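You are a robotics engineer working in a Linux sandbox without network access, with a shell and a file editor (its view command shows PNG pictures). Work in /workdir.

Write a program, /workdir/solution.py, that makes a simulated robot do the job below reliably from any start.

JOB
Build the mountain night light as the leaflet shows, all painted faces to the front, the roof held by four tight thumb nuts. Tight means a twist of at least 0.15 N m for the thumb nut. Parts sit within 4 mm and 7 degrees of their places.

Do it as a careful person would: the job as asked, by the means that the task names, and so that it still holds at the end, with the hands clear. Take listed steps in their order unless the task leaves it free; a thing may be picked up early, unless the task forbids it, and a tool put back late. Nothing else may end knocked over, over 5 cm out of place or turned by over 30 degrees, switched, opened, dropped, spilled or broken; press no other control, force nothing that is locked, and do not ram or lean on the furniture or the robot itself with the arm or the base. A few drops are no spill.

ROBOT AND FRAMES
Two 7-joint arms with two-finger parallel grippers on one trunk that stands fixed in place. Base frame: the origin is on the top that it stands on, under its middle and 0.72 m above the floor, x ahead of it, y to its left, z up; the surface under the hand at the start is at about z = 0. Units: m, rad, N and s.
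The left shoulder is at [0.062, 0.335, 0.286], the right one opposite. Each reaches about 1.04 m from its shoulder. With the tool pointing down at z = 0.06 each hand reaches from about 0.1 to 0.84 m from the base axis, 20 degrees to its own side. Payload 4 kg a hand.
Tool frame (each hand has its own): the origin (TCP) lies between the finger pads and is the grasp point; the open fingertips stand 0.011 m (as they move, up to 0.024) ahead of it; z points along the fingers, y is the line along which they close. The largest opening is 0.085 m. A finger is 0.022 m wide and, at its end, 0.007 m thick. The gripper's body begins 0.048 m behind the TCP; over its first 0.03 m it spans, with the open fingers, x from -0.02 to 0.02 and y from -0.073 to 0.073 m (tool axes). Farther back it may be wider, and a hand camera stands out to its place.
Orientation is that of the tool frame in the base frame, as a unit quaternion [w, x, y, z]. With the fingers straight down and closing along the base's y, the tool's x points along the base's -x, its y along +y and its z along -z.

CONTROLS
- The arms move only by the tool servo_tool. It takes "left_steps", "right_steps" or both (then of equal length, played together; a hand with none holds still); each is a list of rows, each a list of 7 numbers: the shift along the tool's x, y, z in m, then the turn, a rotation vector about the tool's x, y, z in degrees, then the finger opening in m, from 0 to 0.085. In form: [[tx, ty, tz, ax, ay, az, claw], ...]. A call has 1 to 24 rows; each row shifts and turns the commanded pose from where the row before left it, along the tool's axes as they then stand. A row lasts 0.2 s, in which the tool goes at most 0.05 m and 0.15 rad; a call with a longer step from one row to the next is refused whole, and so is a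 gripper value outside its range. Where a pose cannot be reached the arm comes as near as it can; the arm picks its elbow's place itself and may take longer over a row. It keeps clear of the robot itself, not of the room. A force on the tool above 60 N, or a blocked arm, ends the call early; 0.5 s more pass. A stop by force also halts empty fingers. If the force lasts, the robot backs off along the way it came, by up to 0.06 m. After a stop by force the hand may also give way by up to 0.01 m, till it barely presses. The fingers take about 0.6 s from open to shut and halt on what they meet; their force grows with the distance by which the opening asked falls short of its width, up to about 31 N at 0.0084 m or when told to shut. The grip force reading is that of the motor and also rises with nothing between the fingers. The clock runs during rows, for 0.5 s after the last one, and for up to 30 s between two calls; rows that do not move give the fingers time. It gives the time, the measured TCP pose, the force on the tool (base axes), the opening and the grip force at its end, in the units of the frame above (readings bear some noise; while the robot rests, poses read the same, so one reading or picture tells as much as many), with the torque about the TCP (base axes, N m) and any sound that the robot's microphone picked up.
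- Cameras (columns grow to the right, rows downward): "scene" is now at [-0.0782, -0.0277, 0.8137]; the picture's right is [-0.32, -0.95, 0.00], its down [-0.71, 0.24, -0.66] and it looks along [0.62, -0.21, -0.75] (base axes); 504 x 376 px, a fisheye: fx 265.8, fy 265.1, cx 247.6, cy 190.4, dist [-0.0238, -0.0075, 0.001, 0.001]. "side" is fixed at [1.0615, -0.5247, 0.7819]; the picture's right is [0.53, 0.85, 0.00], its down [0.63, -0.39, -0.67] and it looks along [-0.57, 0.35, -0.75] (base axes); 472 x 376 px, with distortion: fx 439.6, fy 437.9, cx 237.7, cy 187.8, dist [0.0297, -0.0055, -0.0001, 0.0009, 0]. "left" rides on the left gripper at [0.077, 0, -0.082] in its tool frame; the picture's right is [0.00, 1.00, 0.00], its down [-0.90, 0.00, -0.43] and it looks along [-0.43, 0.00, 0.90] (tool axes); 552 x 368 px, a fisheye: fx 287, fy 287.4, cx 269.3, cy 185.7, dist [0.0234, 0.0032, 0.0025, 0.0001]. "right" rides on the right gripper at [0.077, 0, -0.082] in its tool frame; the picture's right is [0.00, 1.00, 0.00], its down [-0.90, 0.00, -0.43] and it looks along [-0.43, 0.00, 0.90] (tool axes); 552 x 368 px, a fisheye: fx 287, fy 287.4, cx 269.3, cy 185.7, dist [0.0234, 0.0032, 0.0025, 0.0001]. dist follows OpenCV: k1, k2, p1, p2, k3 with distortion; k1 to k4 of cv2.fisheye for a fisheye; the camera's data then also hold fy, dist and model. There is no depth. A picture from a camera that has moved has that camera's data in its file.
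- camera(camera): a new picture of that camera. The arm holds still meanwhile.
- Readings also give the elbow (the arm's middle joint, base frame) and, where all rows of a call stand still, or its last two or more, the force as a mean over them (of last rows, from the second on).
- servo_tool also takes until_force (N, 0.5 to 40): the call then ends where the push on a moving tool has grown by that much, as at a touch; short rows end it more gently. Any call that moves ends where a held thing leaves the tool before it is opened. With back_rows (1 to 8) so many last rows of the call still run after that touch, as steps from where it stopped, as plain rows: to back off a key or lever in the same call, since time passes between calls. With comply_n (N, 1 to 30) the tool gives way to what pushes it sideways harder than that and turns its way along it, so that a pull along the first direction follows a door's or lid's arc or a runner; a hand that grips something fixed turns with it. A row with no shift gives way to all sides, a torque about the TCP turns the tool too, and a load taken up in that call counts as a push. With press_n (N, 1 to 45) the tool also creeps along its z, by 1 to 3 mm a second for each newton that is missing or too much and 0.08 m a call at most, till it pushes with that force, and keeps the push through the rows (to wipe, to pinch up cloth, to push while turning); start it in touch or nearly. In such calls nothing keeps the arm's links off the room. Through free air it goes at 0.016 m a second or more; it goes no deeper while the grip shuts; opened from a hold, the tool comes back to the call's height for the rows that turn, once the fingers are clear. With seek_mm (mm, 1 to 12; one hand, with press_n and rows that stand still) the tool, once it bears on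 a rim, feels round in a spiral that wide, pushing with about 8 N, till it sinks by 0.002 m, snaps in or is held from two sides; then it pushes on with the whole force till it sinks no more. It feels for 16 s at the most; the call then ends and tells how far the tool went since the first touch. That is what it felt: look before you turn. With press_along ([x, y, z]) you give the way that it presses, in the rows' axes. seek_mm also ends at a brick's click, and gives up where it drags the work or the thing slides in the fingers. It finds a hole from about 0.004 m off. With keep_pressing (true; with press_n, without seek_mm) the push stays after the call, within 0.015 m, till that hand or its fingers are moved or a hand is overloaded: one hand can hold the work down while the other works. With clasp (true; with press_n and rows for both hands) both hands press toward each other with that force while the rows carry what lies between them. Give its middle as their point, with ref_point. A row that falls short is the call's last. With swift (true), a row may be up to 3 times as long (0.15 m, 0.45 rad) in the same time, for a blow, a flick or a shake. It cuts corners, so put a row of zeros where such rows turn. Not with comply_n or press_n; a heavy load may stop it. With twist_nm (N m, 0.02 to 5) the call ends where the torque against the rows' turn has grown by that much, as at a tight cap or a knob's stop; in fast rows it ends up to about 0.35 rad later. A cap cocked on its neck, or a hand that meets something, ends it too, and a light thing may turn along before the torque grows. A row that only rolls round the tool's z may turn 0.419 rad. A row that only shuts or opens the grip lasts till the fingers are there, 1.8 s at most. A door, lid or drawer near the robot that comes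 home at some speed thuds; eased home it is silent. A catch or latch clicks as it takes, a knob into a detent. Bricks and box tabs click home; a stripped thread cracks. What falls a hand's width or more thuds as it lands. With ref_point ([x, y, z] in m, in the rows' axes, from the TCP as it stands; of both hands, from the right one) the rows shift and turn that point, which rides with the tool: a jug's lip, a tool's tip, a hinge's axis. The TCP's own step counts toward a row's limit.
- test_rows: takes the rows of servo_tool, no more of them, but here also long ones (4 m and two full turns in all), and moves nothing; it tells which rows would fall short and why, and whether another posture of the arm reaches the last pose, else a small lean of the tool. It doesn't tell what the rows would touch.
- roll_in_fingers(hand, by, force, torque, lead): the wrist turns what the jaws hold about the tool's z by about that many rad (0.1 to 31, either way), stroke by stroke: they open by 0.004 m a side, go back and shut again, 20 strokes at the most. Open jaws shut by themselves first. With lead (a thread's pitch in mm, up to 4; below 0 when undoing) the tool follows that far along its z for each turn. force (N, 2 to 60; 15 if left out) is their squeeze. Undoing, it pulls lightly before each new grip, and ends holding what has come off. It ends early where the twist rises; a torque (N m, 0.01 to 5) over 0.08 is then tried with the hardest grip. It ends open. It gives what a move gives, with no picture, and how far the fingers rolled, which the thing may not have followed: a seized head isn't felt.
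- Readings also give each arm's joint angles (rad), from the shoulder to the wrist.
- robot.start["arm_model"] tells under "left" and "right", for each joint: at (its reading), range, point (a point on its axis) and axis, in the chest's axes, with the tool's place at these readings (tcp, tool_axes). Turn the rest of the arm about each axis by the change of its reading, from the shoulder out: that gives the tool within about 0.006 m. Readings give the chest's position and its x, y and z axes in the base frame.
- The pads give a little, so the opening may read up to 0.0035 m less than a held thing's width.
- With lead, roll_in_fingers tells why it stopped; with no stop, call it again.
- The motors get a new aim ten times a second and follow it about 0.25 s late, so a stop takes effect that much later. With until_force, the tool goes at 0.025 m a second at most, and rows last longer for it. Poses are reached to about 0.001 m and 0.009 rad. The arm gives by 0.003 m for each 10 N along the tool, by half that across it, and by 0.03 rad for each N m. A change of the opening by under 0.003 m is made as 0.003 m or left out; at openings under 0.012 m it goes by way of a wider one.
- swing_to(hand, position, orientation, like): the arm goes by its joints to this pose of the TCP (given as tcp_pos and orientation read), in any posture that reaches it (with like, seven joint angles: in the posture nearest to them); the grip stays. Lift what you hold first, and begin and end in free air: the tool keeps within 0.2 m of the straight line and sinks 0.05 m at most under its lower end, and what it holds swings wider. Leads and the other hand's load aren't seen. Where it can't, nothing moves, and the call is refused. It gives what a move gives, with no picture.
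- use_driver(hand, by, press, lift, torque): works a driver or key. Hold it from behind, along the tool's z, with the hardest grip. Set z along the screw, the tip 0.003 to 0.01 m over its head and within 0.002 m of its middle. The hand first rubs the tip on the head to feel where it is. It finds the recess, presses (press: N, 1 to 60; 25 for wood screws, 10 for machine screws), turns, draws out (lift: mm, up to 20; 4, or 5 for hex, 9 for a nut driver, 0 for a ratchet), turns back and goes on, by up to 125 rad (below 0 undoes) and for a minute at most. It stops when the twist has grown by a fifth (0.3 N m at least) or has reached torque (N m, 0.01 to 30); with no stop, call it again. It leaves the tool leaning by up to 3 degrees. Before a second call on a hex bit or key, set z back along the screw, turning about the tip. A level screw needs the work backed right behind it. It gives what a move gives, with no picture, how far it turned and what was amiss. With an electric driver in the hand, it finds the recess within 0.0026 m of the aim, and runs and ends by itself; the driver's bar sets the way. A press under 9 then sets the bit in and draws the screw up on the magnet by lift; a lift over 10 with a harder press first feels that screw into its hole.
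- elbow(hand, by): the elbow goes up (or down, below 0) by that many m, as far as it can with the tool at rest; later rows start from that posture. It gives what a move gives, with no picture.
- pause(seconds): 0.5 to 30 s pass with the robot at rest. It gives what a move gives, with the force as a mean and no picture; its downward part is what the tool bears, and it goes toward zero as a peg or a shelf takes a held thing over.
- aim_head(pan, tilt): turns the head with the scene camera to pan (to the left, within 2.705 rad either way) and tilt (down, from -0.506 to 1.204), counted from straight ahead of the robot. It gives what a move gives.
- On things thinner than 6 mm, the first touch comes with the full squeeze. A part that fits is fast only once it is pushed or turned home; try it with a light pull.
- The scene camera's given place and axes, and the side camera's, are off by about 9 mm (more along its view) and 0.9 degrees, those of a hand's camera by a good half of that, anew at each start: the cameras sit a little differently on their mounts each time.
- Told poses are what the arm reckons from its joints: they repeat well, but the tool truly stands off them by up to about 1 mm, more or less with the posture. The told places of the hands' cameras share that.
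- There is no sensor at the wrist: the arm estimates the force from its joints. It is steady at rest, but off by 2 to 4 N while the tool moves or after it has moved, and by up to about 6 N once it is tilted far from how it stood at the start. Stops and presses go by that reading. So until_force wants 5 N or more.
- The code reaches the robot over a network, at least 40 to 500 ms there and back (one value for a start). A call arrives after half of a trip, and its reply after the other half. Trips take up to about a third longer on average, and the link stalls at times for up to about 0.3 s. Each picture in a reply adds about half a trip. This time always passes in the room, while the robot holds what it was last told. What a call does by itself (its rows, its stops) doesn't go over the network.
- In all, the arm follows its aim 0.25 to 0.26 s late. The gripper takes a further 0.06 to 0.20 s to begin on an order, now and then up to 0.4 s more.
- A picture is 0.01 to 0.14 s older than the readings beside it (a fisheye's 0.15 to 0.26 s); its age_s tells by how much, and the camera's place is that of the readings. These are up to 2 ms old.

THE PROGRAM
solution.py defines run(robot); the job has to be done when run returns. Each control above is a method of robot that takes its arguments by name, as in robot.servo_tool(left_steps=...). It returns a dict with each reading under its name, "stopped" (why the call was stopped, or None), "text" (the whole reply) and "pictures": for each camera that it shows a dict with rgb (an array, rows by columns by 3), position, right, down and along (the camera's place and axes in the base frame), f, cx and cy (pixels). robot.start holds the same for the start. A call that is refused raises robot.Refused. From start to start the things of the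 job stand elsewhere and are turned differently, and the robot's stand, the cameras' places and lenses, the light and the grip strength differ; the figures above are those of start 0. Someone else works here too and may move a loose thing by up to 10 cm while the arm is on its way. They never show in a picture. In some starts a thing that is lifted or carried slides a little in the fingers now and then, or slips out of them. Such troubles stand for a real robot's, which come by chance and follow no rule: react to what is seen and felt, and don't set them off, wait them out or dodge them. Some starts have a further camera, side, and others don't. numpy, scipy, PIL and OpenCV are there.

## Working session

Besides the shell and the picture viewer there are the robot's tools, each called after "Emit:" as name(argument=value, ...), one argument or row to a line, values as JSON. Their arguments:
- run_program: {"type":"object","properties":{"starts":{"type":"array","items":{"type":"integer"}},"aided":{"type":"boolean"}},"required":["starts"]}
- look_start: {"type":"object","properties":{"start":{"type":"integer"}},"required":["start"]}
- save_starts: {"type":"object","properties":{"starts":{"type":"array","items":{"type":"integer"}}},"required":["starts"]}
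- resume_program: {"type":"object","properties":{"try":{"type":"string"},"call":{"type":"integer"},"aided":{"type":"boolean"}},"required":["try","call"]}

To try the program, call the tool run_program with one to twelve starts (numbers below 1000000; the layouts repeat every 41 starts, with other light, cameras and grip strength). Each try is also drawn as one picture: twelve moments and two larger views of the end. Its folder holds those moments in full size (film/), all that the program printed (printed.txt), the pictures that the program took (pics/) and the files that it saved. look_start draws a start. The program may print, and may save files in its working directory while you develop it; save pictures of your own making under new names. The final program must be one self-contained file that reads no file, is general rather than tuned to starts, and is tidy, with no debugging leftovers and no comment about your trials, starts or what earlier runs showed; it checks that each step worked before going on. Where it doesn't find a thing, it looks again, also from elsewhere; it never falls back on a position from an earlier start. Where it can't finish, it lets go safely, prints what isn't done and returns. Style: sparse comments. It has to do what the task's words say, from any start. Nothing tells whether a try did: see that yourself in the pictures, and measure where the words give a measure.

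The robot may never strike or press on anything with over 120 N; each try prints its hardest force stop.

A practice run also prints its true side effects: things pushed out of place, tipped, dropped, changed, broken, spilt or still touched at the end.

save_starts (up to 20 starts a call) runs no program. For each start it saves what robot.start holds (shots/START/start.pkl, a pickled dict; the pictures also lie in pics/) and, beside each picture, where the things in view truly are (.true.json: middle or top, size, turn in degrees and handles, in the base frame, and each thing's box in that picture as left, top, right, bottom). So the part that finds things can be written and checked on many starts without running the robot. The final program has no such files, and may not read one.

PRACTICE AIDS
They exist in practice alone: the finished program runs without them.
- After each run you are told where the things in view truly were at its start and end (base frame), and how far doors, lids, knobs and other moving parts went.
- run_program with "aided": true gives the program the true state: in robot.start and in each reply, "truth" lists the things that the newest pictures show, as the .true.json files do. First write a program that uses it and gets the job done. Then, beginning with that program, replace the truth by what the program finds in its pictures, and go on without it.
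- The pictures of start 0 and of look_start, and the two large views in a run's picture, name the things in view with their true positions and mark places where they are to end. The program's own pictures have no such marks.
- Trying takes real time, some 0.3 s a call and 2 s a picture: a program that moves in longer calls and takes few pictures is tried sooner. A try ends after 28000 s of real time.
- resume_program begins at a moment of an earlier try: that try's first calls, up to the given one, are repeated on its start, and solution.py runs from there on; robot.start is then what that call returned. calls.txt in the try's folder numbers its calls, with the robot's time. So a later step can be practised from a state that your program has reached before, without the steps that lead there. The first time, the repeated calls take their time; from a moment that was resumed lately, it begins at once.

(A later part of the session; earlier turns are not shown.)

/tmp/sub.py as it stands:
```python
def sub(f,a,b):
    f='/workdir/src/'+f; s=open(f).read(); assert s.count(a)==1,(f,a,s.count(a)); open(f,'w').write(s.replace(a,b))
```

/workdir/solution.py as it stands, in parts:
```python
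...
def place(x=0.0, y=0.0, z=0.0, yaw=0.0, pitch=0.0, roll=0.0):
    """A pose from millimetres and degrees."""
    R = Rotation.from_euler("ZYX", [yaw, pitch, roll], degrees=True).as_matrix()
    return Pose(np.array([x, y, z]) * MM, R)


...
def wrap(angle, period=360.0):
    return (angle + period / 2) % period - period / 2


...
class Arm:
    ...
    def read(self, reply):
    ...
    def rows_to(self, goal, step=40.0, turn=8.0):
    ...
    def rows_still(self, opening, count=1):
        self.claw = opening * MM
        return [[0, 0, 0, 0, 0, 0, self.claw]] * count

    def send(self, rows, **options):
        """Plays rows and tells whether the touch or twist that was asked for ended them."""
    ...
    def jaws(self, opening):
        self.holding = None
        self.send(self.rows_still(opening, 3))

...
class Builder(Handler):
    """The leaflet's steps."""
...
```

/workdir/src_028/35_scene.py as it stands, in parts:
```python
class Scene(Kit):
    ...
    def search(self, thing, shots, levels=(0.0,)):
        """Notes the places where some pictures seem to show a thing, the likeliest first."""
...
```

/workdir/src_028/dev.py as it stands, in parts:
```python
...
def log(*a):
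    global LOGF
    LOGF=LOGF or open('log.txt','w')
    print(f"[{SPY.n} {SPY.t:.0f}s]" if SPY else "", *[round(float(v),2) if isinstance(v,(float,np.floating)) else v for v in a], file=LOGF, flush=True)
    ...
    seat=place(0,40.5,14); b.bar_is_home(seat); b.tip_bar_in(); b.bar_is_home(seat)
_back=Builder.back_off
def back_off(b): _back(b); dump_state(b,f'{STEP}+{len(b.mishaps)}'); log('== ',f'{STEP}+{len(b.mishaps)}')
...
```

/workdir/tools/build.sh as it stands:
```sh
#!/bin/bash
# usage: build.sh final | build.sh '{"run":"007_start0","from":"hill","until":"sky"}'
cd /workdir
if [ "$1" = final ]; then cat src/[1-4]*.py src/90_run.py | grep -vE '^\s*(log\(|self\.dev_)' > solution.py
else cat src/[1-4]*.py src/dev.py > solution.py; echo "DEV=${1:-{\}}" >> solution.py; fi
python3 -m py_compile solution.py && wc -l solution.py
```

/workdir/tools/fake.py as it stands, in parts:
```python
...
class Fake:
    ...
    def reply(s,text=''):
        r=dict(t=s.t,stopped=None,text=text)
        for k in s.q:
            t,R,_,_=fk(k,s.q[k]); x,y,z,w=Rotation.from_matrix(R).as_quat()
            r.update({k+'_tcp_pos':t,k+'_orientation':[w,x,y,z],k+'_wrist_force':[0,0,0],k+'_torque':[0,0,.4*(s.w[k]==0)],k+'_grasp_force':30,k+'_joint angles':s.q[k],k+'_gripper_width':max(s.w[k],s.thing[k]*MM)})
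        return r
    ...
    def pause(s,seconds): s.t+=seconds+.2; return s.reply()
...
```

Emit:
run_program(
  starts=[28,29,31,32,33,34,35,36,38,24,30,40],
)

```text
start 28: the program ran to its end; ended at 1725 s after 740 calls; force stops 0; side effects: none; picture: runs/028_start28/film.png
truly, at the start (base frame, m): night light base middle [0.485, -0.18, 0.079], turned 2.0 degrees; title plate middle [0.249, -0.308, 0.022], turned 2.0 degrees; tent figure middle [0.489, -0.307, 0.029], turned 2.0 degrees; pine figure middle [0.431, -0.309, 0.035], turned 2.0 degrees; cabin figure middle [0.549, -0.304, 0.03], turned 2.0 degrees; forest panel middle [0.248, -0.271, 0.037], turned 2.0 degrees; hill panel middle [0.247, -0.234, 0.042], turned 2.0 degrees; mountain panel middle [0.245, -0.197, 0.054], turned 2.0 degrees; sky panel middle [0.244, -0.16, 0.063], turned 2.0 degrees; side screen middle [0.243, -0.121, 0.063], turned 2.0 degrees; side screen middle [0.241, -0.082, 0.063], turned 2.0 degrees; light bar middle [0.481, -0.065, 0.021], turned 2.0 degrees; night light roof middle [0.703, -0.115, 0.034], turned 2.0 degrees; corner pillar middle [0.637, -0.231, 0.058], turned 2.0 degrees; corner pillar middle [0.685, -0.229, 0.058], turned 2.0 degrees; corner pillar middle [0.733, -0.228, 0.058], turned 2.0 degrees
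truly, at the end (base frame, m): night light base middle [0.489, -0.181, 0.079], turned 2.0 degrees; title plate middle [0.491, -0.241, 0.036], turned 1.0 degrees; tent figure middle [0.489, -0.22, 0.043], turned 1.0 degrees; pine figure middle [0.448, -0.221, 0.049], turned 1.0 degrees; cabin figure middle [0.53, -0.219, 0.044], turned 1.0 degrees; forest panel middle [0.489, -0.199, 0.051], turned 1.0 degrees; hill panel middle [0.489, -0.179, 0.056], turned 1.0 degrees; mountain panel middle [0.488, -0.159, 0.068], turned 1.0 degrees; sky panel middle [0.487, -0.123, 0.077], turned 2.0 degrees; side screen middle [0.411, -0.184, 0.077], turned 92.0 degrees; side screen middle [0.567, -0.179, 0.077], turned 91.0 degrees; light bar middle [0.487, -0.141, 0.035], turned 2.0 degrees; night light roof middle [0.489, -0.182, 0.147], turned 1.0 degrees; corner pillar middle [0.409, -0.125, 0.084], turned 2.0 degrees; corner pillar middle [0.565, -0.121, 0.084], turned 2.0 degrees; corner pillar middle [0.412, -0.241, 0.084], turned 3.0 degrees
Done after a mishap: nut 3 (the fingers did not close on it).
The fingers slip on the nut at about 0.27 N m.
The fingers slip on the nut at about 0.21 N m.
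The fingers slip on the nut at about 0.21 N m.
The fingers slip on the nut at about 0.24 N m.

start 29: the program ran to its end; ended at 1706 s after 765 calls; force stops 0; side effects: none; picture: runs/028_start29/film.png
truly, at the start (base frame, m): night light base middle [0.446, -0.041, 0.079], turned 39.0 degrees; title plate middle [0.334, -0.285, 0.022], turned 39.0 degrees; tent figure middle [0.526, -0.14, 0.029], turned 39.0 degrees; pine figure middle [0.48, -0.177, 0.035], turned 39.0 degrees; cabin figure middle [0.572, -0.103, 0.03], turned 39.0 degrees; forest panel middle [0.311, -0.256, 0.037], turned 39.0 degrees; hill panel middle [0.288, -0.228, 0.042], turned 39.0 degrees; mountain panel middle [0.265, -0.199, 0.054], turned 39.0 degrees; sky panel middle [0.242, -0.17, 0.063], turned 39.0 degrees; side screen middle [0.217, -0.139, 0.063], turned 39.0 degrees; side screen middle [0.193, -0.109, 0.063], turned 39.0 degrees; light bar middle [0.374, 0.048, 0.021], turned 39.0 degrees; night light roof middle [0.582, 0.141, 0.034], turned 39.0 degrees; corner pillar middle [0.599, 0.008, 0.058], turned 39.0 degrees; corner pillar middle [0.636, 0.038, 0.058], turned 39.0 degrees; corner pillar middle [0.674, 0.068, 0.058], turned 39.0 degrees
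truly, at the end (base frame, m): night light base middle [0.45, -0.043, 0.079], turned 36.0 degrees; title plate middle [0.485, -0.091, 0.036], turned 36.0 degrees; tent figure middle [0.473, -0.075, 0.043], turned 35.0 degrees; pine figure middle [0.439, -0.099, 0.049], turned 36.0 degrees; cabin figure middle [0.505, -0.051, 0.044], turned 35.0 degrees; forest panel middle [0.461, -0.058, 0.051], turned 36.0 degrees; hill panel middle [0.449, -0.042, 0.056], turned 36.0 degrees; mountain panel middle [0.437, -0.025, 0.068], turned 36.0 degrees; sky panel middle [0.416, 0.005, 0.077], turned 36.0 degrees; side screen middle [0.387, -0.089, 0.077], turned -54.0 degrees; side screen middle [0.514, 0.002, 0.077], turned -54.0 degrees; light bar middle [0.427, -0.01, 0.035], turned 36.0 degrees; night light roof middle [0.45, -0.043, 0.148], turned 36.0 degrees; corner pillar middle [0.479, 0.05, 0.084], turned 36.0 degrees; corner pillar middle [0.421, -0.136, 0.084], turned 39.0 degrees; corner pillar middle [0.354, -0.042, 0.084], turned 35.0 degrees
The fingers slip on the nut at about 0.26 N m.
The fingers slip on the nut at about 0.23 N m.
Done after a mishap: tightening nut 2 (the nut does not come tight).
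The fingers slip on the nut at about 0.22 N m.
The fingers slip on the nut at about 0.16 N m.

start 31: the program ran to its end; ended at 2062 s after 869 calls; force stops 0; side effects: none; picture: runs/028_start31/film.png
truly, at the start (base frame, m): night light base middle [0.444, -0.003, 0.079], turned 40.0 degrees; title plate middle [0.335, -0.248, 0.022], turned 40.0 degrees; tent figure middle [0.524, -0.101, 0.029], turned 40.0 degrees; pine figure middle [0.48, -0.138, 0.035], turned 40.0 degrees; cabin figure middle [0.571, -0.063, 0.03], turned 40.0 degrees; forest panel middle [0.311, -0.22, 0.037], turned 40.0 degrees; hill panel middle [0.288, -0.191, 0.042], turned 40.0 degrees; mountain panel middle [0.264, -0.163, 0.054], turned 40.0 degrees; sky panel middle [0.241, -0.134, 0.063], turned 40.0 degrees; side screen middle [0.216, -0.104, 0.063], turned 40.0 degrees; side screen middle [0.191, -0.074, 0.063], turned 40.0 degrees; light bar middle [0.37, 0.086, 0.021], turned 40.0 degrees; night light roof middle [0.577, 0.181, 0.034], turned 40.0 degrees; corner pillar middle [0.596, 0.049, 0.058], turned 40.0 degrees; corner pillar middle [0.633, 0.079, 0.058], turned 40.0 degrees; corner pillar middle [0.67, 0.11, 0.058], turned 40.0 degrees
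truly, at the end (base frame, m): night light base middle [0.451, -0.005, 0.079], turned 37.0 degrees; title plate middle [0.487, -0.052, 0.036], turned 37.0 degrees; tent figure middle [0.474, -0.036, 0.043], turned 36.0 degrees; pine figure middle [0.441, -0.061, 0.049], turned 37.0 degrees; cabin figure middle [0.506, -0.012, 0.044], turned 37.0 degrees; forest panel middle [0.462, -0.019, 0.051], turned 37.0 degrees; hill panel middle [0.45, -0.003, 0.056], turned 37.0 degrees; mountain panel middle [0.438, 0.013, 0.068], turned 37.0 degrees; sky panel middle [0.416, 0.043, 0.077], turned 37.0 degrees; side screen middle [0.389, -0.052, 0.077], turned -53.0 degrees; side screen middle [0.513, 0.042, 0.077], turned -53.0 degrees; light bar middle [0.427, 0.028, 0.035], turned 37.0 degrees; night light roof middle [0.451, -0.005, 0.147], turned 37.0 degrees; corner pillar middle [0.548, -0.004, 0.084], turned 30.0 degrees; corner pillar middle [0.479, 0.089, 0.084], turned 34.0 degrees; corner pillar middle [0.423, -0.097, 0.084], turned 36.0 degrees
Done after a mishap: nut 2 (it does not go in).
The fingers slip on the nut at about 0.30 N m.
The fingers slip on the nut at about 0.15 N m.
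The fingers slip on the nut at about 0.21 N m.
The fingers slip on the nut at about 0.13 N m.

start 32: the program ran to its end; ended at 1589 s after 700 calls; force stops 0; side effects: none; picture: runs/028_start32/film.png
truly, at the start (base frame, m): night light base middle [0.471, -0.003, 0.079], turned 43.0 degrees; title plate middle [0.379, -0.255, 0.022], turned 43.0 degrees; tent figure middle [0.558, -0.095, 0.029], turned 43.0 degrees; pine figure middle [0.516, -0.135, 0.035], turned 43.0 degrees; cabin figure middle [0.602, -0.054, 0.03], turned 43.0 degrees; forest panel middle [0.354, -0.228, 0.037], turned 43.0 degrees; hill panel middle [0.328, -0.201, 0.042], turned 43.0 degrees; mountain panel middle [0.303, -0.174, 0.054], turned 43.0 degrees; sky panel middle [0.278, -0.147, 0.063], turned 43.0 degrees; side screen middle [0.251, -0.119, 0.063], turned 43.0 degrees; side screen middle [0.224, -0.091, 0.063], turned 43.0 degrees; light bar middle [0.392, 0.081, 0.021], turned 43.0 degrees; night light roof middle [0.592, 0.19, 0.034], turned 43.0 degrees; corner pillar middle [0.619, 0.059, 0.058], turned 43.0 degrees; corner pillar middle [0.654, 0.092, 0.058], turned 43.0 degrees; corner pillar middle [0.689, 0.125, 0.058], turned 43.0 degrees
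truly, at the end (base frame, m): night light base middle [0.475, -0.002, 0.079], turned 42.0 degrees; title plate middle [0.515, -0.047, 0.036], turned 42.0 degrees; tent figure middle [0.501, -0.031, 0.043], turned 42.0 degrees; pine figure middle [0.47, -0.059, 0.049], turned 42.0 degrees; cabin figure middle [0.531, -0.004, 0.044], turned 42.0 degrees; forest panel middle [0.487, -0.016, 0.051], turned 42.0 degrees; hill panel middle [0.473, -0.001, 0.056], turned 42.0 degrees; mountain panel middle [0.46, 0.014, 0.068], turned 42.0 degrees; sky panel middle [0.435, 0.042, 0.077], turned 42.0 degrees; side screen middle [0.417, -0.054, 0.077], turned -48.0 degrees; side screen middle [0.532, 0.05, 0.077], turned -48.0 degrees; light bar middle [0.447, 0.028, 0.035], turned 42.0 degrees; night light roof middle [0.475, -0.002, 0.147], turned 42.0 degrees; corner pillar middle [0.378, -0.011, 0.084], turned 43.0 degrees; corner pillar middle [0.494, 0.094, 0.084], turned 42.0 degrees; corner pillar middle [0.456, -0.098, 0.084], turned 64.0 degrees
The fingers slip on the nut at about 0.12 N m.
The fingers slip on the nut at about 0.14 N m.
The fingers slip on the nut at about 0.14 N m.
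The fingers slip on the nut at about 0.18 N m.

start 33: the program ran to its end; ended at 1590 s after 770 calls; force stops 0; side effects: none; picture: runs/028_start33/film.png
truly, at the start (base frame, m): night light base middle [0.459, 0.014, 0.079], turned 40.0 degrees; title plate middle [0.355, -0.232, 0.022], turned 40.0 degrees; tent figure middle [0.542, -0.082, 0.029], turned 40.0 degrees; pine figure middle [0.498, -0.12, 0.035], turned 40.0 degrees; cabin figure middle [0.588, -0.043, 0.03], turned 40.0 degrees; forest panel middle [0.331, -0.204, 0.037], turned 40.0 degrees; hill panel middle [0.307, -0.176, 0.042], turned 40.0 degrees; mountain panel middle [0.283, -0.148, 0.054], turned 40.0 degrees; sky panel middle [0.259, -0.12, 0.063], turned 40.0 degrees; side screen middle [0.233, -0.09, 0.063], turned 40.0 degrees; side screen middle [0.208, -0.06, 0.063], turned 40.0 degrees; light bar middle [0.385, 0.102, 0.021], turned 40.0 degrees; night light roof middle [0.59, 0.201, 0.034], turned 40.0 degrees; corner pillar middle [0.611, 0.068, 0.058], turned 40.0 degrees; corner pillar middle [0.647, 0.099, 0.058], turned 40.0 degrees; corner pillar middle [0.684, 0.131, 0.058], turned 40.0 degrees
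truly, at the end (base frame, m): night light base middle [0.464, 0.016, 0.079], turned 39.0 degrees; title plate middle [0.502, -0.031, 0.036], turned 39.0 degrees; tent figure middle [0.488, -0.015, 0.043], turned 39.0 degrees; pine figure middle [0.456, -0.041, 0.049], turned 39.0 degrees; cabin figure middle [0.52, 0.011, 0.044], turned 39.0 degrees; forest panel middle [0.476, 0.002, 0.051], turned 39.0 degrees; hill panel middle [0.463, 0.017, 0.056], turned 39.0 degrees; mountain panel middle [0.45, 0.033, 0.068], turned 39.0 degrees; sky panel middle [0.428, 0.062, 0.077], turned 39.0 degrees; side screen middle [0.403, -0.033, 0.077], turned -51.0 degrees; side screen middle [0.525, 0.065, 0.077], turned -51.0 degrees; light bar middle [0.439, 0.047, 0.035], turned 39.0 degrees; night light roof middle [0.465, 0.016, 0.148], turned 39.0 degrees; corner pillar middle [0.367, 0.012, 0.084], turned 36.0 degrees; corner pillar middle [0.488, 0.11, 0.084], turned 39.0 degrees; corner pillar middle [0.44, -0.078, 0.084], turned 46.0 degrees
Done after a mishap: survey (the base was seen too seldom to place the camera).
The fingers slip on the nut at about 0.33 N m.
The fingers slip on the nut at about 0.36 N m.
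The fingers slip on the nut at about 0.21 N m.
The fingers slip on the nut at about 0.16 N m.

start 34: the program ran to its end; ended at 1902 s after 868 calls; force stops 0; side effects: none; picture: runs/028_start34/film.png
truly, at the start (base frame, m): night light base middle [0.463, -0.031, 0.079], turned 43.0 degrees; title plate middle [0.369, -0.282, 0.022], turned 43.0 degrees; tent figure middle [0.549, -0.124, 0.029], turned 43.0 degrees; pine figure middle [0.507, -0.163, 0.035], turned 43.0 degrees; cabin figure middle [0.593, -0.083, 0.03], turned 43.0 degrees; forest panel middle [0.343, -0.255, 0.037], turned 43.0 degrees; hill panel middle [0.318, -0.228, 0.042], turned 43.0 degrees; mountain panel middle [0.293, -0.2, 0.054], turned 43.0 degrees; sky panel middle [0.268, -0.173, 0.063], turned 43.0 degrees; side screen middle [0.241, -0.145, 0.063], turned 43.0 degrees; side screen middle [0.215, -0.116, 0.063], turned 43.0 degrees; light bar middle [0.385, 0.054, 0.021], turned 43.0 degrees; night light roof middle [0.586, 0.161, 0.034], turned 43.0 degrees; corner pillar middle [0.612, 0.029, 0.058], turned 43.0 degrees; corner pillar middle [0.647, 0.062, 0.058], turned 43.0 degrees; corner pillar middle [0.682, 0.095, 0.058], turned 43.0 degrees
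truly, at the end (base frame, m): night light base middle [0.468, -0.031, 0.079], turned 41.0 degrees; title plate middle [0.507, -0.077, 0.036], turned 41.0 degrees; tent figure middle [0.493, -0.061, 0.043], turned 41.0 degrees; pine figure middle [0.462, -0.088, 0.049], turned 41.0 degrees; cabin figure middle [0.523, -0.035, 0.044], turned 41.0 degrees; forest panel middle [0.48, -0.045, 0.051], turned 41.0 degrees; hill panel middle [0.467, -0.03, 0.056], turned 41.0 degrees; mountain panel middle [0.454, -0.015, 0.068], turned 41.0 degrees; sky panel middle [0.43, 0.013, 0.077], turned 41.0 degrees; side screen middle [0.409, -0.083, 0.077], turned -49.0 degrees; side screen middle [0.527, 0.02, 0.077], turned -49.0 degrees; light bar middle [0.442, -0.001, 0.035], turned 41.0 degrees; night light roof middle [0.468, -0.032, 0.147], turned 41.0 degrees; corner pillar middle [0.371, -0.039, 0.084], turned 43.0 degrees; corner pillar middle [0.489, 0.063, 0.084], turned 37.0 degrees; corner pillar middle [0.447, -0.127, 0.084], turned 43.0 degrees
Done after a mishap: cabin (it does not go in).
Done after a mishap: hill (it does not go in).
Done after a mishap: nut 2 (it slipped out of the fingers).
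The fingers slip on the nut at about 0.25 N m.
The fingers slip on the nut at about 0.18 N m.
The fingers slip on the nut at about 0.28 N m.
The fingers slip on the nut at about 0.26 N m.

start 35: the program ran to its end; ended at 1791 s after 721 calls; force stops 0; side effects: none; picture: runs/028_start35/film.png
truly, at the start (base frame, m): night light base middle [0.451, -0.036, 0.079], turned 41.0 degrees; title plate middle [0.347, -0.283, 0.022], turned 41.0 degrees; tent figure middle [0.533, -0.132, 0.029], turned 41.0 degrees; pine figure middle [0.489, -0.17, 0.035], turned 41.0 degrees; cabin figure middle [0.579, -0.093, 0.03], turned 41.0 degrees; forest panel middle [0.323, -0.255, 0.037], turned 41.0 degrees; hill panel middle [0.298, -0.227, 0.042], turned 41.0 degrees; mountain panel middle [0.274, -0.199, 0.054], turned 41.0 degrees; sky panel middle [0.25, -0.171, 0.063], turned 41.0 degrees; side screen middle [0.225, -0.141, 0.063], turned 41.0 degrees; side screen middle [0.199, -0.112, 0.063], turned 41.0 degrees; light bar middle [0.376, 0.051, 0.021], turned 41.0 degrees; night light roof middle [0.58, 0.15, 0.034], turned 41.0 degrees; corner pillar middle [0.602, 0.018, 0.058], turned 41.0 degrees; corner pillar middle [0.638, 0.05, 0.058], turned 41.0 degrees; corner pillar middle [0.674, 0.081, 0.058], turned 41.0 degrees
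truly, at the end (base frame, m): night light base middle [0.453, -0.038, 0.079], turned 39.0 degrees; title plate middle [0.49, -0.085, 0.036], turned 39.0 degrees; tent figure middle [0.477, -0.069, 0.043], turned 39.0 degrees; pine figure middle [0.445, -0.094, 0.049], turned 39.0 degrees; cabin figure middle [0.508, -0.044, 0.044], turned 38.0 degrees; forest panel middle [0.465, -0.052, 0.051], turned 38.0 degrees; hill panel middle [0.452, -0.036, 0.056], turned 38.0 degrees; mountain panel middle [0.44, -0.021, 0.068], turned 38.0 degrees; sky panel middle [0.417, 0.008, 0.077], turned 38.0 degrees; side screen middle [0.392, -0.087, 0.077], turned -52.0 degrees; side screen middle [0.514, 0.011, 0.077], turned -52.0 degrees; light bar middle [0.428, -0.006, 0.035], turned 38.0 degrees; night light roof middle [0.453, -0.038, 0.147], turned 38.0 degrees; corner pillar middle [0.356, -0.041, 0.084], turned 39.0 degrees; corner pillar middle [0.428, -0.132, 0.084], turned 38.0 degrees; corner pillar middle [0.55, -0.034, 0.084], turned 39.0 degrees
The fingers slip on the nut at about 0.27 N m.
The fingers slip on the nut at about 0.27 N m.
The fingers slip on the nut at about 0.24 N m.
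The fingers slip on the nut at about 0.23 N m.

start 36: the program ran to its end; ended at 1776 s after 791 calls; force stops 0; side effects: none; picture: runs/028_start36/film.png
truly, at the start (base frame, m): night light base middle [0.481, -0.002, 0.079], turned 39.0 degrees; title plate middle [0.37, -0.246, 0.022], turned 39.0 degrees; tent figure middle [0.561, -0.1, 0.029], turned 39.0 degrees; pine figure middle [0.516, -0.137, 0.035], turned 39.0 degrees; cabin figure middle [0.608, -0.063, 0.03], turned 39.0 degrees; forest panel middle [0.347, -0.217, 0.037], turned 39.0 degrees; hill panel middle [0.323, -0.188, 0.042], turned 39.0 degrees; mountain panel middle [0.3, -0.159, 0.054], turned 39.0 degrees; sky panel middle [0.277, -0.13, 0.063], turned 39.0 degrees; side screen middle [0.252, -0.1, 0.063], turned 39.0 degrees; side screen middle [0.228, -0.07, 0.063], turned 39.0 degrees; light bar middle [0.409, 0.088, 0.021], turned 39.0 degrees; night light roof middle [0.617, 0.181, 0.034], turned 39.0 degrees; corner pillar middle [0.634, 0.048, 0.058], turned 39.0 degrees; corner pillar middle [0.671, 0.079, 0.058], turned 39.0 degrees; corner pillar middle [0.708, 0.109, 0.058], turned 39.0 degrees
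truly, at the end (base frame, m): night light base middle [0.486, -0.004, 0.079], turned 37.0 degrees; title plate middle [0.523, -0.051, 0.036], turned 37.0 degrees; tent figure middle [0.509, -0.035, 0.043], turned 37.0 degrees; pine figure middle [0.477, -0.06, 0.049], turned 37.0 degrees; cabin figure middle [0.542, -0.01, 0.044], turned 37.0 degrees; forest panel middle [0.497, -0.018, 0.051], turned 37.0 degrees; hill panel middle [0.485, -0.002, 0.056], turned 37.0 degrees; mountain panel middle [0.473, 0.014, 0.068], turned 37.0 degrees; sky panel middle [0.451, 0.044, 0.077], turned 37.0 degrees; side screen middle [0.424, -0.051, 0.077], turned -53.0 degrees; side screen middle [0.549, 0.043, 0.077], turned -53.0 degrees; light bar middle [0.462, 0.029, 0.035], turned 37.0 degrees; night light roof middle [0.486, -0.004, 0.147], turned 37.0 degrees; corner pillar middle [0.389, -0.005, 0.084], turned 36.0 degrees; corner pillar middle [0.514, 0.09, 0.084], turned 36.0 degrees; corner pillar middle [0.459, -0.097, 0.084], turned 37.0 degrees
Done after a mishap: nut 2 (the fingers did not close on it).
The fingers slip on the nut at about 0.16 N m.
The fingers slip on the nut at about 0.22 N m.
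The fingers slip on the nut at about 0.16 N m.
The fingers slip on the nut at about 0.32 N m.

start 38: the program ran to its end; ended at 1690 s after 726 calls; force stops 0; side effects: none; picture: runs/028_start38/film.png
truly, at the start (base frame, m): night light base middle [0.459, 0.008, 0.079], turned 46.0 degrees; title plate middle [0.378, -0.248, 0.022], turned 46.0 degrees; tent figure middle [0.55, -0.081, 0.029], turned 46.0 degrees; pine figure middle [0.51, -0.122, 0.035], turned 46.0 degrees; cabin figure middle [0.592, -0.038, 0.03], turned 46.0 degrees; forest panel middle [0.351, -0.222, 0.037], turned 46.0 degrees; hill panel middle [0.325, -0.196, 0.042], turned 46.0 degrees; mountain panel middle [0.298, -0.17, 0.054], turned 46.0 degrees; sky panel middle [0.272, -0.144, 0.063], turned 46.0 degrees; side screen middle [0.244, -0.117, 0.063], turned 46.0 degrees; side screen middle [0.216, -0.09, 0.063], turned 46.0 degrees; light bar middle [0.377, 0.088, 0.021], turned 46.0 degrees; night light roof middle [0.572, 0.205, 0.034], turned 46.0 degrees; corner pillar middle [0.605, 0.075, 0.058], turned 46.0 degrees; corner pillar middle [0.639, 0.11, 0.058], turned 46.0 degrees; corner pillar middle [0.672, 0.144, 0.058], turned 46.0 degrees
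truly, at the end (base frame, m): night light base middle [0.465, 0.007, 0.079], turned 44.0 degrees; title plate middle [0.507, -0.036, 0.036], turned 45.0 degrees; tent figure middle [0.492, -0.021, 0.043], turned 45.0 degrees; pine figure middle [0.463, -0.05, 0.049], turned 45.0 degrees; cabin figure middle [0.521, 0.007, 0.044], turned 44.0 degrees; forest panel middle [0.478, -0.006, 0.051], turned 44.0 degrees; hill panel middle [0.464, 0.009, 0.056], turned 44.0 degrees; mountain panel middle [0.45, 0.023, 0.068], turned 44.0 degrees; sky panel middle [0.424, 0.049, 0.077], turned 44.0 degrees; side screen middle [0.41, -0.048, 0.077], turned -45.0 degrees; side screen middle [0.521, 0.062, 0.077], turned -46.0 degrees; light bar middle [0.437, 0.036, 0.035], turned 44.0 degrees; night light roof middle [0.465, 0.007, 0.147], turned 44.0 degrees; corner pillar middle [0.369, -0.006, 0.084], turned 45.0 degrees; corner pillar middle [0.48, 0.103, 0.084], turned 53.0 degrees; corner pillar middle [0.45, -0.089, 0.084], turned 43.0 degrees
The fingers slip on the nut at about 0.23 N m.
The fingers slip on the nut at about 0.22 N m.
The fingers slip on the nut at about 0.18 N m.
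The fingers slip on the nut at about 0.20 N m.

start 24: the simulator could not run this start; take another

start 30: the simulator could not run this start; take another

start 40: the program ran to its end; ended at 2691 s after 1299 calls; force stops 0; side effects: none; picture: runs/028_start40/film.png
truly, at the start (base frame, m): night light base middle [0.475, -0.141, 0.079], turned 4.0 degrees; title plate middle [0.244, -0.277, 0.022], turned 4.0 degrees; tent figure middle [0.484, -0.267, 0.029], turned 4.0 degrees; pine figure middle [0.426, -0.271, 0.035], turned 4.0 degrees; cabin figure middle [0.544, -0.263, 0.03], turned 4.0 degrees; forest panel middle [0.242, -0.24, 0.037], turned 4.0 degrees; hill panel middle [0.239, -0.203, 0.042], turned 4.0 degrees; mountain panel middle [0.237, -0.166, 0.054], turned 4.0 degrees; sky panel middle [0.234, -0.129, 0.063], turned 4.0 degrees; side screen middle [0.231, -0.09, 0.063], turned 4.0 degrees; side screen middle [0.229, -0.051, 0.063], turned 4.0 degrees; light bar middle [0.468, -0.026, 0.021], turned 4.0 degrees; night light roof middle [0.691, -0.069, 0.034], turned 4.0 degrees; corner pillar middle [0.629, -0.187, 0.058], turned 4.0 degrees; corner pillar middle [0.677, -0.184, 0.058], turned 4.0 degrees; corner pillar middle [0.725, -0.181, 0.058], turned 4.0 degrees
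truly, at the end (base frame, m): night light base middle [0.483, -0.143, 0.079], turned 1.0 degrees; title plate middle [0.484, -0.203, 0.036], turned 1.0 degrees; tent figure middle [0.484, -0.182, 0.043], turned 1.0 degrees; pine figure middle [0.442, -0.183, 0.049], turned 0.0 degrees; cabin figure middle [0.524, -0.182, 0.044], turned 1.0 degrees; forest panel middle [0.484, -0.161, 0.051], turned 1.0 degrees; hill panel middle [0.484, -0.141, 0.056], turned 1.0 degrees; mountain panel middle [0.483, -0.121, 0.068], turned 1.0 degrees; sky panel middle [0.482, -0.084, 0.077], turned 1.0 degrees; side screen middle [0.405, -0.144, 0.077], turned 91.0 degrees; side screen middle [0.561, -0.142, 0.077], turned 91.0 degrees; light bar middle [0.483, -0.103, 0.035], turned 1.0 degrees; night light roof middle [0.483, -0.143, 0.147], turned 1.0 degrees; corner pillar middle [0.407, -0.203, 0.084], turned 0.0 degrees; corner pillar middle [0.56, -0.083, 0.084], turned -12.0 degrees; corner pillar middle [0.563, -0.2, 0.084], turned 80.0 degrees
Done after a mishap: title plate (it does not go in; it does not go in; it does not go in; it does not go in; it does not go in).
Done after a mishap: mountain (it does not go in).
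Done after a mishap: sky (it does not go in).
Done after a mishap: pillar 3 (it slipped out of the fingers).
Done after a mishap: nut 1 (it slipped out of the fingers).
The fingers slip on the nut at about 0.17 N m.
The fingers slip on the nut at about 0.19 N m.
The fingers slip on the nut at about 0.30 N m.
The fingers slip on the nut at about 0.18 N m.
```

```bash
cd /workdir
ls runs/028_start40 runs/028_start40/film; ls runs/028_start40/pics | tail -3; ls runs/028_start40/pics | wc -l; head -3 runs/028_start40/calls.txt
```

```text
runs/028_start40:
calls.txt
film
film.png
pics
printed.txt
solution.py

runs/028_start40/film:
00_0s.png
01_53s.png
02_157s.png
03_250s.png
04_391s.png
05_608s.png
06_931s.png
07_1150s.png
08_1420s.png
09_1755s.png
10_2399s.png
11_2691s.png
984_right.png
987_right.json
987_right.png
278
1 5.6 s servo_tool
2 8.2 s servo_tool
3 13.8 s servo_tool
```

View /workdir/runs/028_start40/film.png

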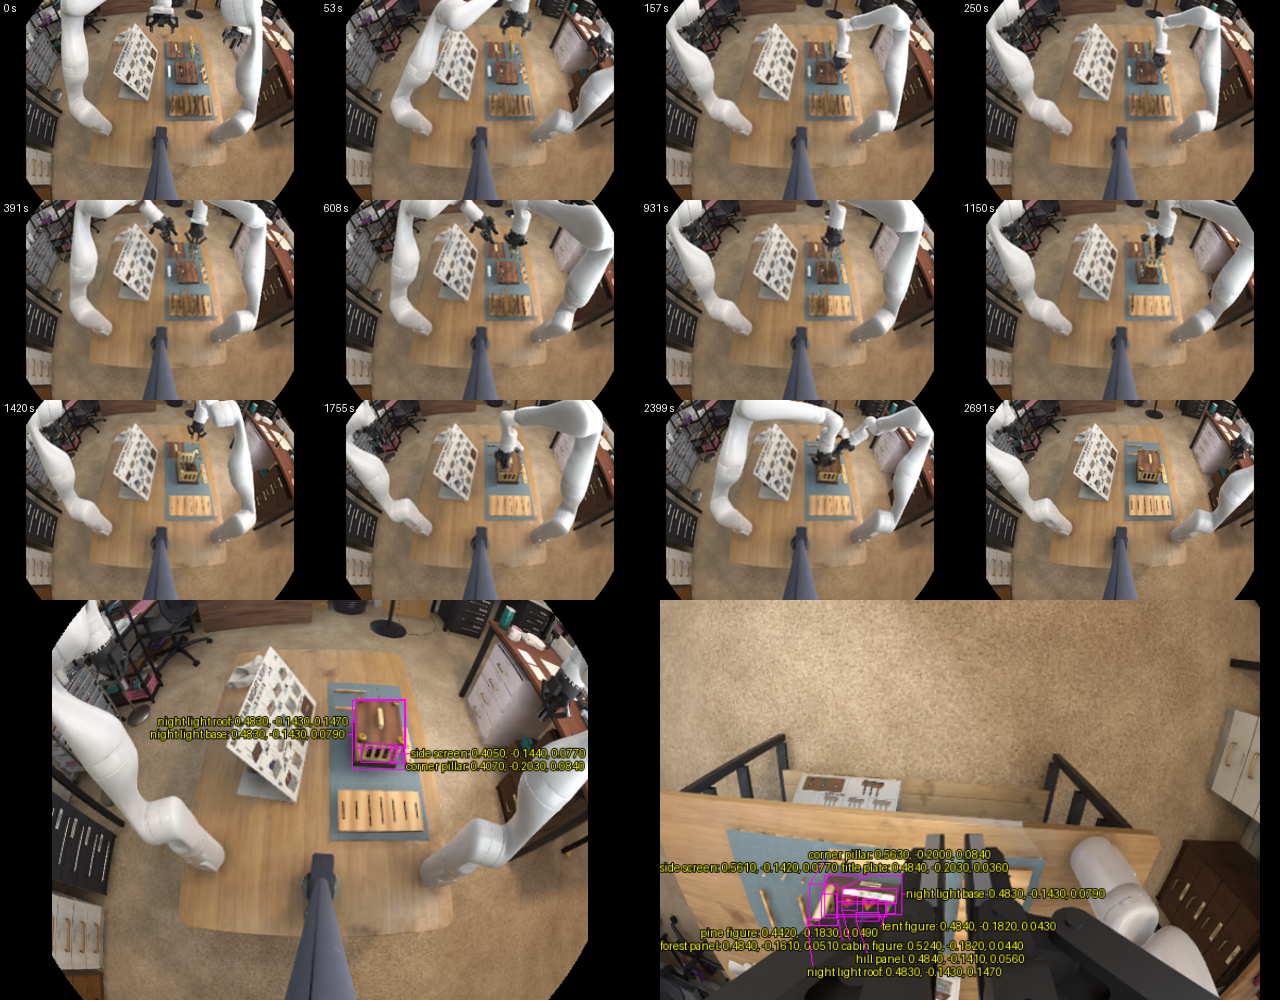

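```bash
cd /workdir; cat > tools/endcheck.py <<'E'
import numpy as np
# x y z yaw: base,title,tent,pine,cabin,forest,hill,mountain,sky,screen,screen,bar,roof,pillars
D={28:"485",}
E
python3 - <<'E'
import numpy as np
D={
28:"489 -181 2;491 -241 1;489 -220 1;448 -221 1;530 -219 1;489 -199 1;489 -179 1;488 -159 1;487 -123 2;411 -184 92;567 -179 91;487 -141 2;489 -182 1;409 -125 0;565 -121 0;412 -241 0",
29:"450 -43 36;485 -91 36;473 -75 35;439 -99 36;505 -51 35;461 -58 36;449 -42 36;437 -25 36;416 5 36;387 -89 -54;514 2 -54;427 -10 36;450 -43 36;479 50 0;421 -136 0;354 -42 0",
31:"451 -5 37;487 -52 37;474 -36 36;441 -61 37;506 -12 37;462 -19 37;450 -3 37;438 13 37;416 43 37;389 -52 -53;513 42 -53;427 28 37;451 -5 37;548 -4 0;479 89 0;423 -97 0",
32:"475 -2 42;515 -47 42;501 -31 42;470 -59 42;531 -4 42;487 -16 42;473 -1 42;460 14 42;435 42 42;417 -54 -48;532 50 -48;447 28 42;475 -2 42;378 -11 0;494 94 0;456 -98 0",
33:"464 16 39;502 -31 39;488 -15 39;456 -41 39;520 11 39;476 2 39;463 17 39;450 33 39;428 62 39;403 -33 -51;525 65 -51;439 47 39;465 16 39;367 12 0;488 110 0;440 -78 0",
34:"468 -31 41;507 -77 41;493 -61 41;462 -88 41;523 -35 41;480 -45 41;467 -30 41;454 -15 41;430 13 41;409 -83 -49;527 20 -49;442 -1 41;468 -32 41;371 -39 0;489 63 0;447 -127 0",
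35:"453 -38 39;490 -85 39;477 -69 39;445 -94 39;508 -44 38;465 -52 38;452 -36 38;440 -21 38;417 8 38;392 -87 -52;514 11 -52;428 -6 38;453 -38 38;356 -41 0;428 -132 0;550 -34 0",
36:"486 -4 37;523 -51 37;509 -35 37;477 -60 37;542 -10 37;497 -18 37;485 -2 37;473 14 37;451 44 37;424 -51 -53;549 43 -53;462 29 37;486 -4 37;389 -5 0;514 90 0;459 -97 0",
38:"465 7 44;507 -36 45;492 -21 45;463 -50 45;521 7 44;478 -6 44;464 9 44;450 23 44;424 49 44;410 -48 -45;521 62 -46;437 36 44;465 7 44;369 -6 0;480 103 0;450 -89 0",
40:"483 -143 1;484 -203 1;484 -182 1;442 -183 0;524 -182 1;484 -161 1;484 -141 1;483 -121 1;482 -84 1;405 -144 91;561 -142 91;483 -103 1;483 -143 1;407 -203 0;560 -83 0;563 -200 0"}
P=np.array([(0,-60),(0,-39),(-42,-39),(40,-39),(0,-18),(0,2),(0,22),(0,59),(-78,0),(78,0),(0,40.5),(0,0)])
for n,s in D.items():
    a=np.array([r.split() for r in s.split(';')],float); t=np.radians(a[0,2]); R=np.array([[np.cos(t),-np.sin(t)],[np.sin(t),np.cos(t)]])
    k=(a[1:,:2]-a[0,:2])@R; e=np.r_[np.linalg.norm(k[:12]-P,axis=1),np.linalg.norm(abs(k[12:])-[78,58],axis=1)]
    print(n,'max off mm %.1f'%e.max(),'max turn',abs((a[1:13,2]-a[0,2]+45)%90-45).max())
E
rm tools/endcheck.py
cat > tools/lastpics.py <<'E'
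import sys,glob,json,cv2,numpy as np,os
run=sys.argv[1]; tiles=[]
for d in sorted(glob.glob(f'runs/{run}_start*')):
    f=sorted([p for p in glob.glob(d+'/pics/*.png') if p.endswith(('left.png','right.png'))],key=lambda p:int(os.path.basename(p).split('_')[0]))
    if len(f)<10: continue
    im=cv2.imread(f[-1]); im=cv2.resize(im[120:300,170:370],None,fx=1.6,fy=1.6,interpolation=cv2.INTER_CUBIC)
    cv2.putText(im,d.split('start')[1]+' '+os.path.basename(f[-1]),(4,16),0,.5,(0,255,255),1); tiles.append(im)
while len(tiles)%4: tiles.append(tiles[0]*0)
cv2.imwrite('view/last.png',np.vstack([np.hstack(tiles[i:i+4]) for i in range(0,len(tiles),4)]))
E
python3 tools/lastpics.py 028
```

```text
28 max off mm 1.4 max turn 1.0
29 max off mm 1.2 max turn 1.0
31 max off mm 1.4 max turn 1.0
32 max off mm 1.0 max turn 0.0
33 max off mm 1.1 max turn 0.0
34 max off mm 1.1 max turn 0.0
35 max off mm 1.1 max turn 1.0
36 max off mm 1.3 max turn 0.0
38 max off mm 1.4 max turn 1.0
40 max off mm 1.2 max turn 1.0
```

View /workdir/view/last.png

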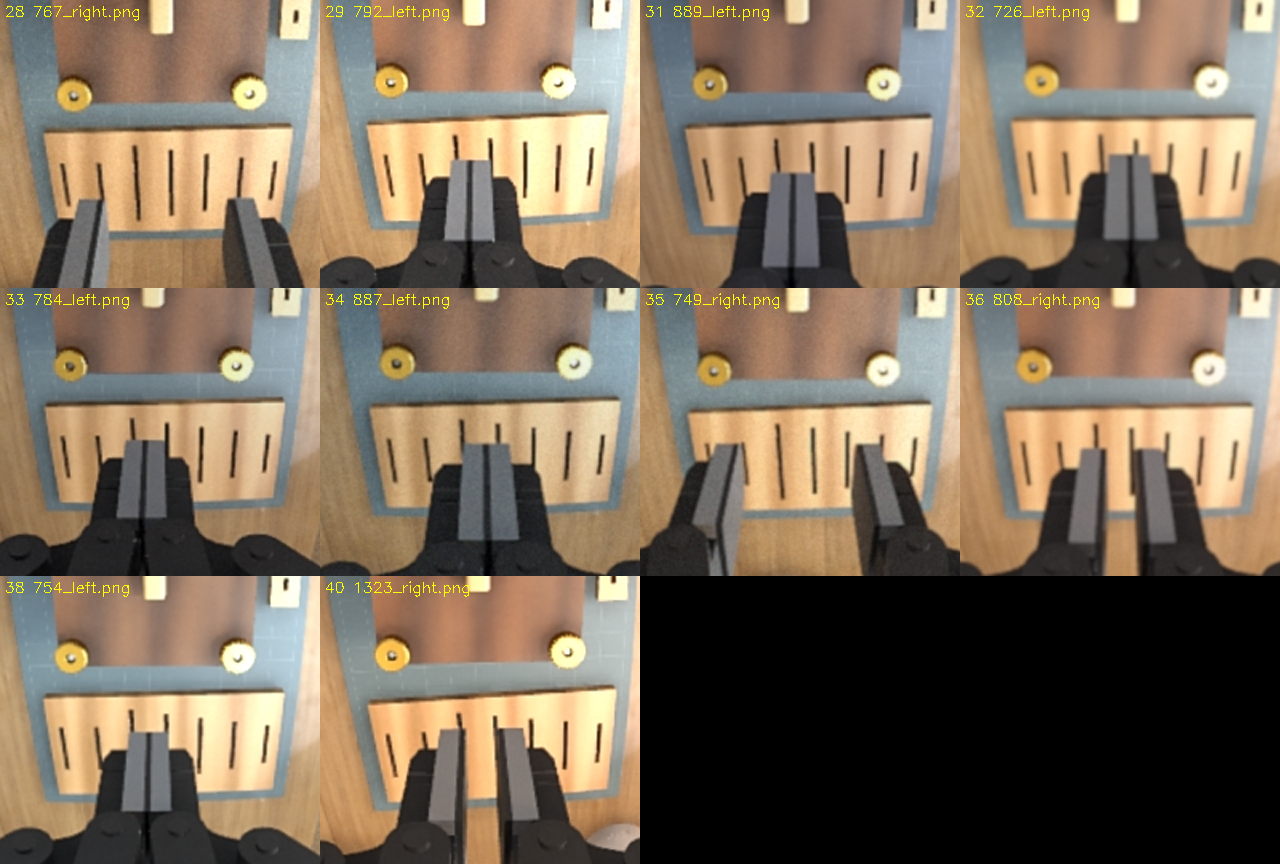

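```bash
cd /workdir; python3 - <<'E'
import re,ast,glob,numpy as np
np.set_printoptions(suppress=True,precision=2,linewidth=200)
def rows(run):
    out=[]
    for l in open(f'runs/{run}/trace.txt'):
        if l.startswith('    ') or 'servo_tool' not in l: continue
        m=re.findall(r'\[[-\d., e]+\]',l.split('}')[1]); w=re.search(r'\] ([\d.]+) ([\d.]+) \[',l)
        out.append(dict(n=int(l.split()[0]),t=float(l.split()[1]),k=int(re.search(r"steps': (\d+)",l)[1]),press='press_n' in l,tz=ast.literal_eval(m[2])[2],w=float(w[1])*1e3,g=float(w[2]),j7=ast.literal_eval(m[3])[6]))
    return out
D=[]
for s in (57,58,59,61,63,67,62,64,66):
    R=rows(f'027_start{s}')
    for i in range(25,len(R)-2):
        if all(R[j]['k']==3 and 20<R[j]['w']<25 for j in range(i-10,i)) and R[i]['w']>28:
            tz=np.array([r['tz'] for r in R[i-22:i+2]])
            if s in(57,58,66): print(s,round(R[i-1]['g']),tz[:10],tz[10:12],tz[12:22],tz[22:])
            D.append((R[i-1]['g'],tz[21]-tz[22],tz[13:22].mean()-tz[1:10].mean(),tz[13]-tz[11],np.std(np.diff(tz[1:10])),tz[11]-tz[10]))
D=np.array(D)
for m in (D[:,0]>35,D[:,0]<35): print(D[m].mean(0),D[m].std(0))
E
```

```text
57 39 [-0.03 -0.09 -0.2  -0.05 -0.21 -0.21 -0.11 -0.09 -0.04 -0.13] [-0.1  -0.13] [-0.13 -0.08  0.04 -0.02  0.09  0.23  0.11 -0.01 -0.03 -0.04] [-0.13 -0.19]
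57 39 [-0.07 -0.14 -0.17 -0.18 -0.17 -0.22 -0.11 -0.21 -0.09 -0.12] [-0.08 -0.12] [-0.12 -0.19  0.02  0.11  0.05  0.14  0.18  0.09  0.14 -0.01] [-0.17 -0.12]
57 39 [-0.26 -0.3  -0.22 -0.17 -0.2  -0.29 -0.15 -0.32 -0.19 -0.33] [-0.21 -0.14] [-0.12  0.02 -0.07  0.17  0.   -0.12 -0.04 -0.05 -0.04 -0.01] [-0.27 -0.32]
57 38 [-0.14 -0.19 -0.26 -0.27 -0.15 -0.16 -0.23 -0.24 -0.15 -0.26] [-0.34 -0.23] [-0.11 -0.01 -0.02 -0.14 -0.09 -0.16  0.03  0.   -0.05 -0.1 ] [-0.32 -0.38]
58 41 [ 0.08  0.05  0.14 -0.15  0.05  0.02 -0.01 -0.04  0.07  0.07] [0.05 0.08] [0.   0.14 0.22 0.19 0.09 0.23 0.14 0.32 0.33 0.21] [ 0.02 -0.01]
58 41 [-0.21 -0.06 -0.07  0.12  0.08  0.    0.13 -0.02  0.02  0.02] [0.05 0.02] [-0.07  0.02 -0.01 -0.02  0.19  0.21  0.22  0.21  0.33  0.44] [0.03 0.  ]
58 41 [ 0.04  0.04  0.13  0.12  0.29  0.16  0.05  0.06  0.04 -0.02] [-0.1  -0.05] [-0.08  0.05  0.14  0.02  0.24  0.19  0.21  0.34  0.25  0.07] [-0.08  0.06]
58 40 [ 0.   -0.08 -0.06  0.11 -0.1   0.2   0.01  0.14  0.03  0.07] [0.02 0.08] [0.01 0.28 0.   0.03 0.14 0.14 0.08 0.14 0.29 0.18] [ 0.01 -0.04]
66 20 [ 0.08  0.01  0.03  0.11 -0.06 -0.01  0.06  0.07  0.03  0.09] [0.08 0.12] [0.1  0.25 0.1  0.03 0.04 0.25 0.03 0.1  0.04 0.07] [-0.06 -0.11]
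66 20 [ 0.    0.02 -0.08 -0.09 -0.15 -0.22 -0.06 -0.12 -0.16  0.1 ] [-0.2  -0.22] [-0.1   0.01 -0.24 -0.08  0.02  0.07  0.08  0.14  0.06 -0.01] [-0.15 -0.06]
66 20 [ 0.03  0.03 -0.05 -0.04  0.11 -0.06 -0.07  0.08  0.06 -0.03] [ 0.   -0.01] [ 0.22  0.16  0.01  0.07  0.23 -0.08 -0.08  0.13  0.07  0.15] [ 0.  -0.1]
66 20 [ 0.04 -0.05 -0.12 -0.1  -0.06 -0.11 -0.07 -0.16  0.11 -0.12] [-0.11 -0.18] [-0.07 -0.07 -0.03 -0.04 -0.07 -0.17 -0.03  0.03  0.06 -0.09] [-0.01 -0.09]
[40.3   0.26  0.22  0.2   0.09  0.  ] [1.75 0.1  0.05 0.15 0.03 0.06]
[22.83  0.08  0.08  0.09  0.09  0.  ] [2.64 0.09 0.05 0.13 0.04 0.05]
```

```bash
cd /workdir; for s in 28 29 31 32 33 34 35 36 38 40; do python3 - $s <<'E'
import sys
L=[l.split() for l in open(f'/workdir/runs/028_start{sys.argv[1]}/calls.txt')]
c=[i for i,l in enumerate(L) if l[3]=='camera'][-4:]+[len(L)]
print(sys.argv[1],[b-a for a,b in zip(c,c[1:])],[(L[i][0],L[i][1]) for i in c[:4]])
E
done
```

```text
28 [38, 36, 36, 36] [('595', '1474.6'), ('633', '1542.8'), ('669', '1602.0'), ('705', '1662.7')]
29 [10, 38, 38, 36] [('644', '1475.7'), ('654', '1521.6'), ('692', '1586.7'), ('730', '1648.4')]
31 [52, 50, 50, 48] [('670', '1687.7'), ('722', '1788.7'), ('772', '1882.5'), ('822', '1974.1')]
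32 [39, 38, 38, 36] [('550', '1329.7'), ('589', '1402.5'), ('627', '1466.3'), ('665', '1530.4')]
33 [52, 50, 50, 48] [('571', '1286.4'), ('623', '1368.7'), ('673', '1444.6'), ('723', '1518.7')]
34 [50, 50, 50, 48] [('671', '1565.8'), ('721', '1654.7'), ('771', '1738.0'), ('821', '1822.2')]
35 [41, 38, 40, 36] [('567', '1488.9'), ('608', '1571.3'), ('646', '1644.5'), ('686', '1724.8')]
36 [50, 50, 52, 48] [('592', '1431.1'), ('642', '1520.5'), ('692', '1605.8'), ('744', '1697.9')]
38 [39, 38, 38, 36] [('576', '1422.2'), ('615', '1499.3'), ('653', '1565.0'), ('691', '1630.2')]
40 [50, 48, 48, 48] [('1106', '2360.3'), ('1156', '2449.2'), ('1204', '2529.3'), ('1252', '2610.9')]
```

```bash
cd /workdir; python3 - <<'E'
exec(open('/tmp/sub.py').read())
sub('dev.py','_back=Builder.back_off','''def noise(b):
    a=b.arm; rec=lambda:(a.twist,wrap(a.pose.yaw-a.aim.yaw))
    for still in (0,3,10,20):
        out=[]
        for i in range(16):
            a.send(a.rows_to(a.aim*place(yaw=5 if still in(0,10) else -5),turn=2)+a.rows_still(85,still)); out.append(rec())
        log('still',still,*np.array(out).T)
    log(a.reply['text'])
    for sec in (0.5,3):
        out=[]
        for i in range(16): a.read(a.robot.pause(seconds=sec)); out.append(rec())
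        log('pause',sec,*np.array(out).T)
    log(a.reply['text'])
    out=[]
    for i in range(16): a.jaws(20+10*(i%2)); out.append(rec())
    log('jaws',*np.array(out).T)
_back=Builder.back_off''')
E
tools/build.sh '{"alone":"noise"}'
```

```text
1846 solution.py
```

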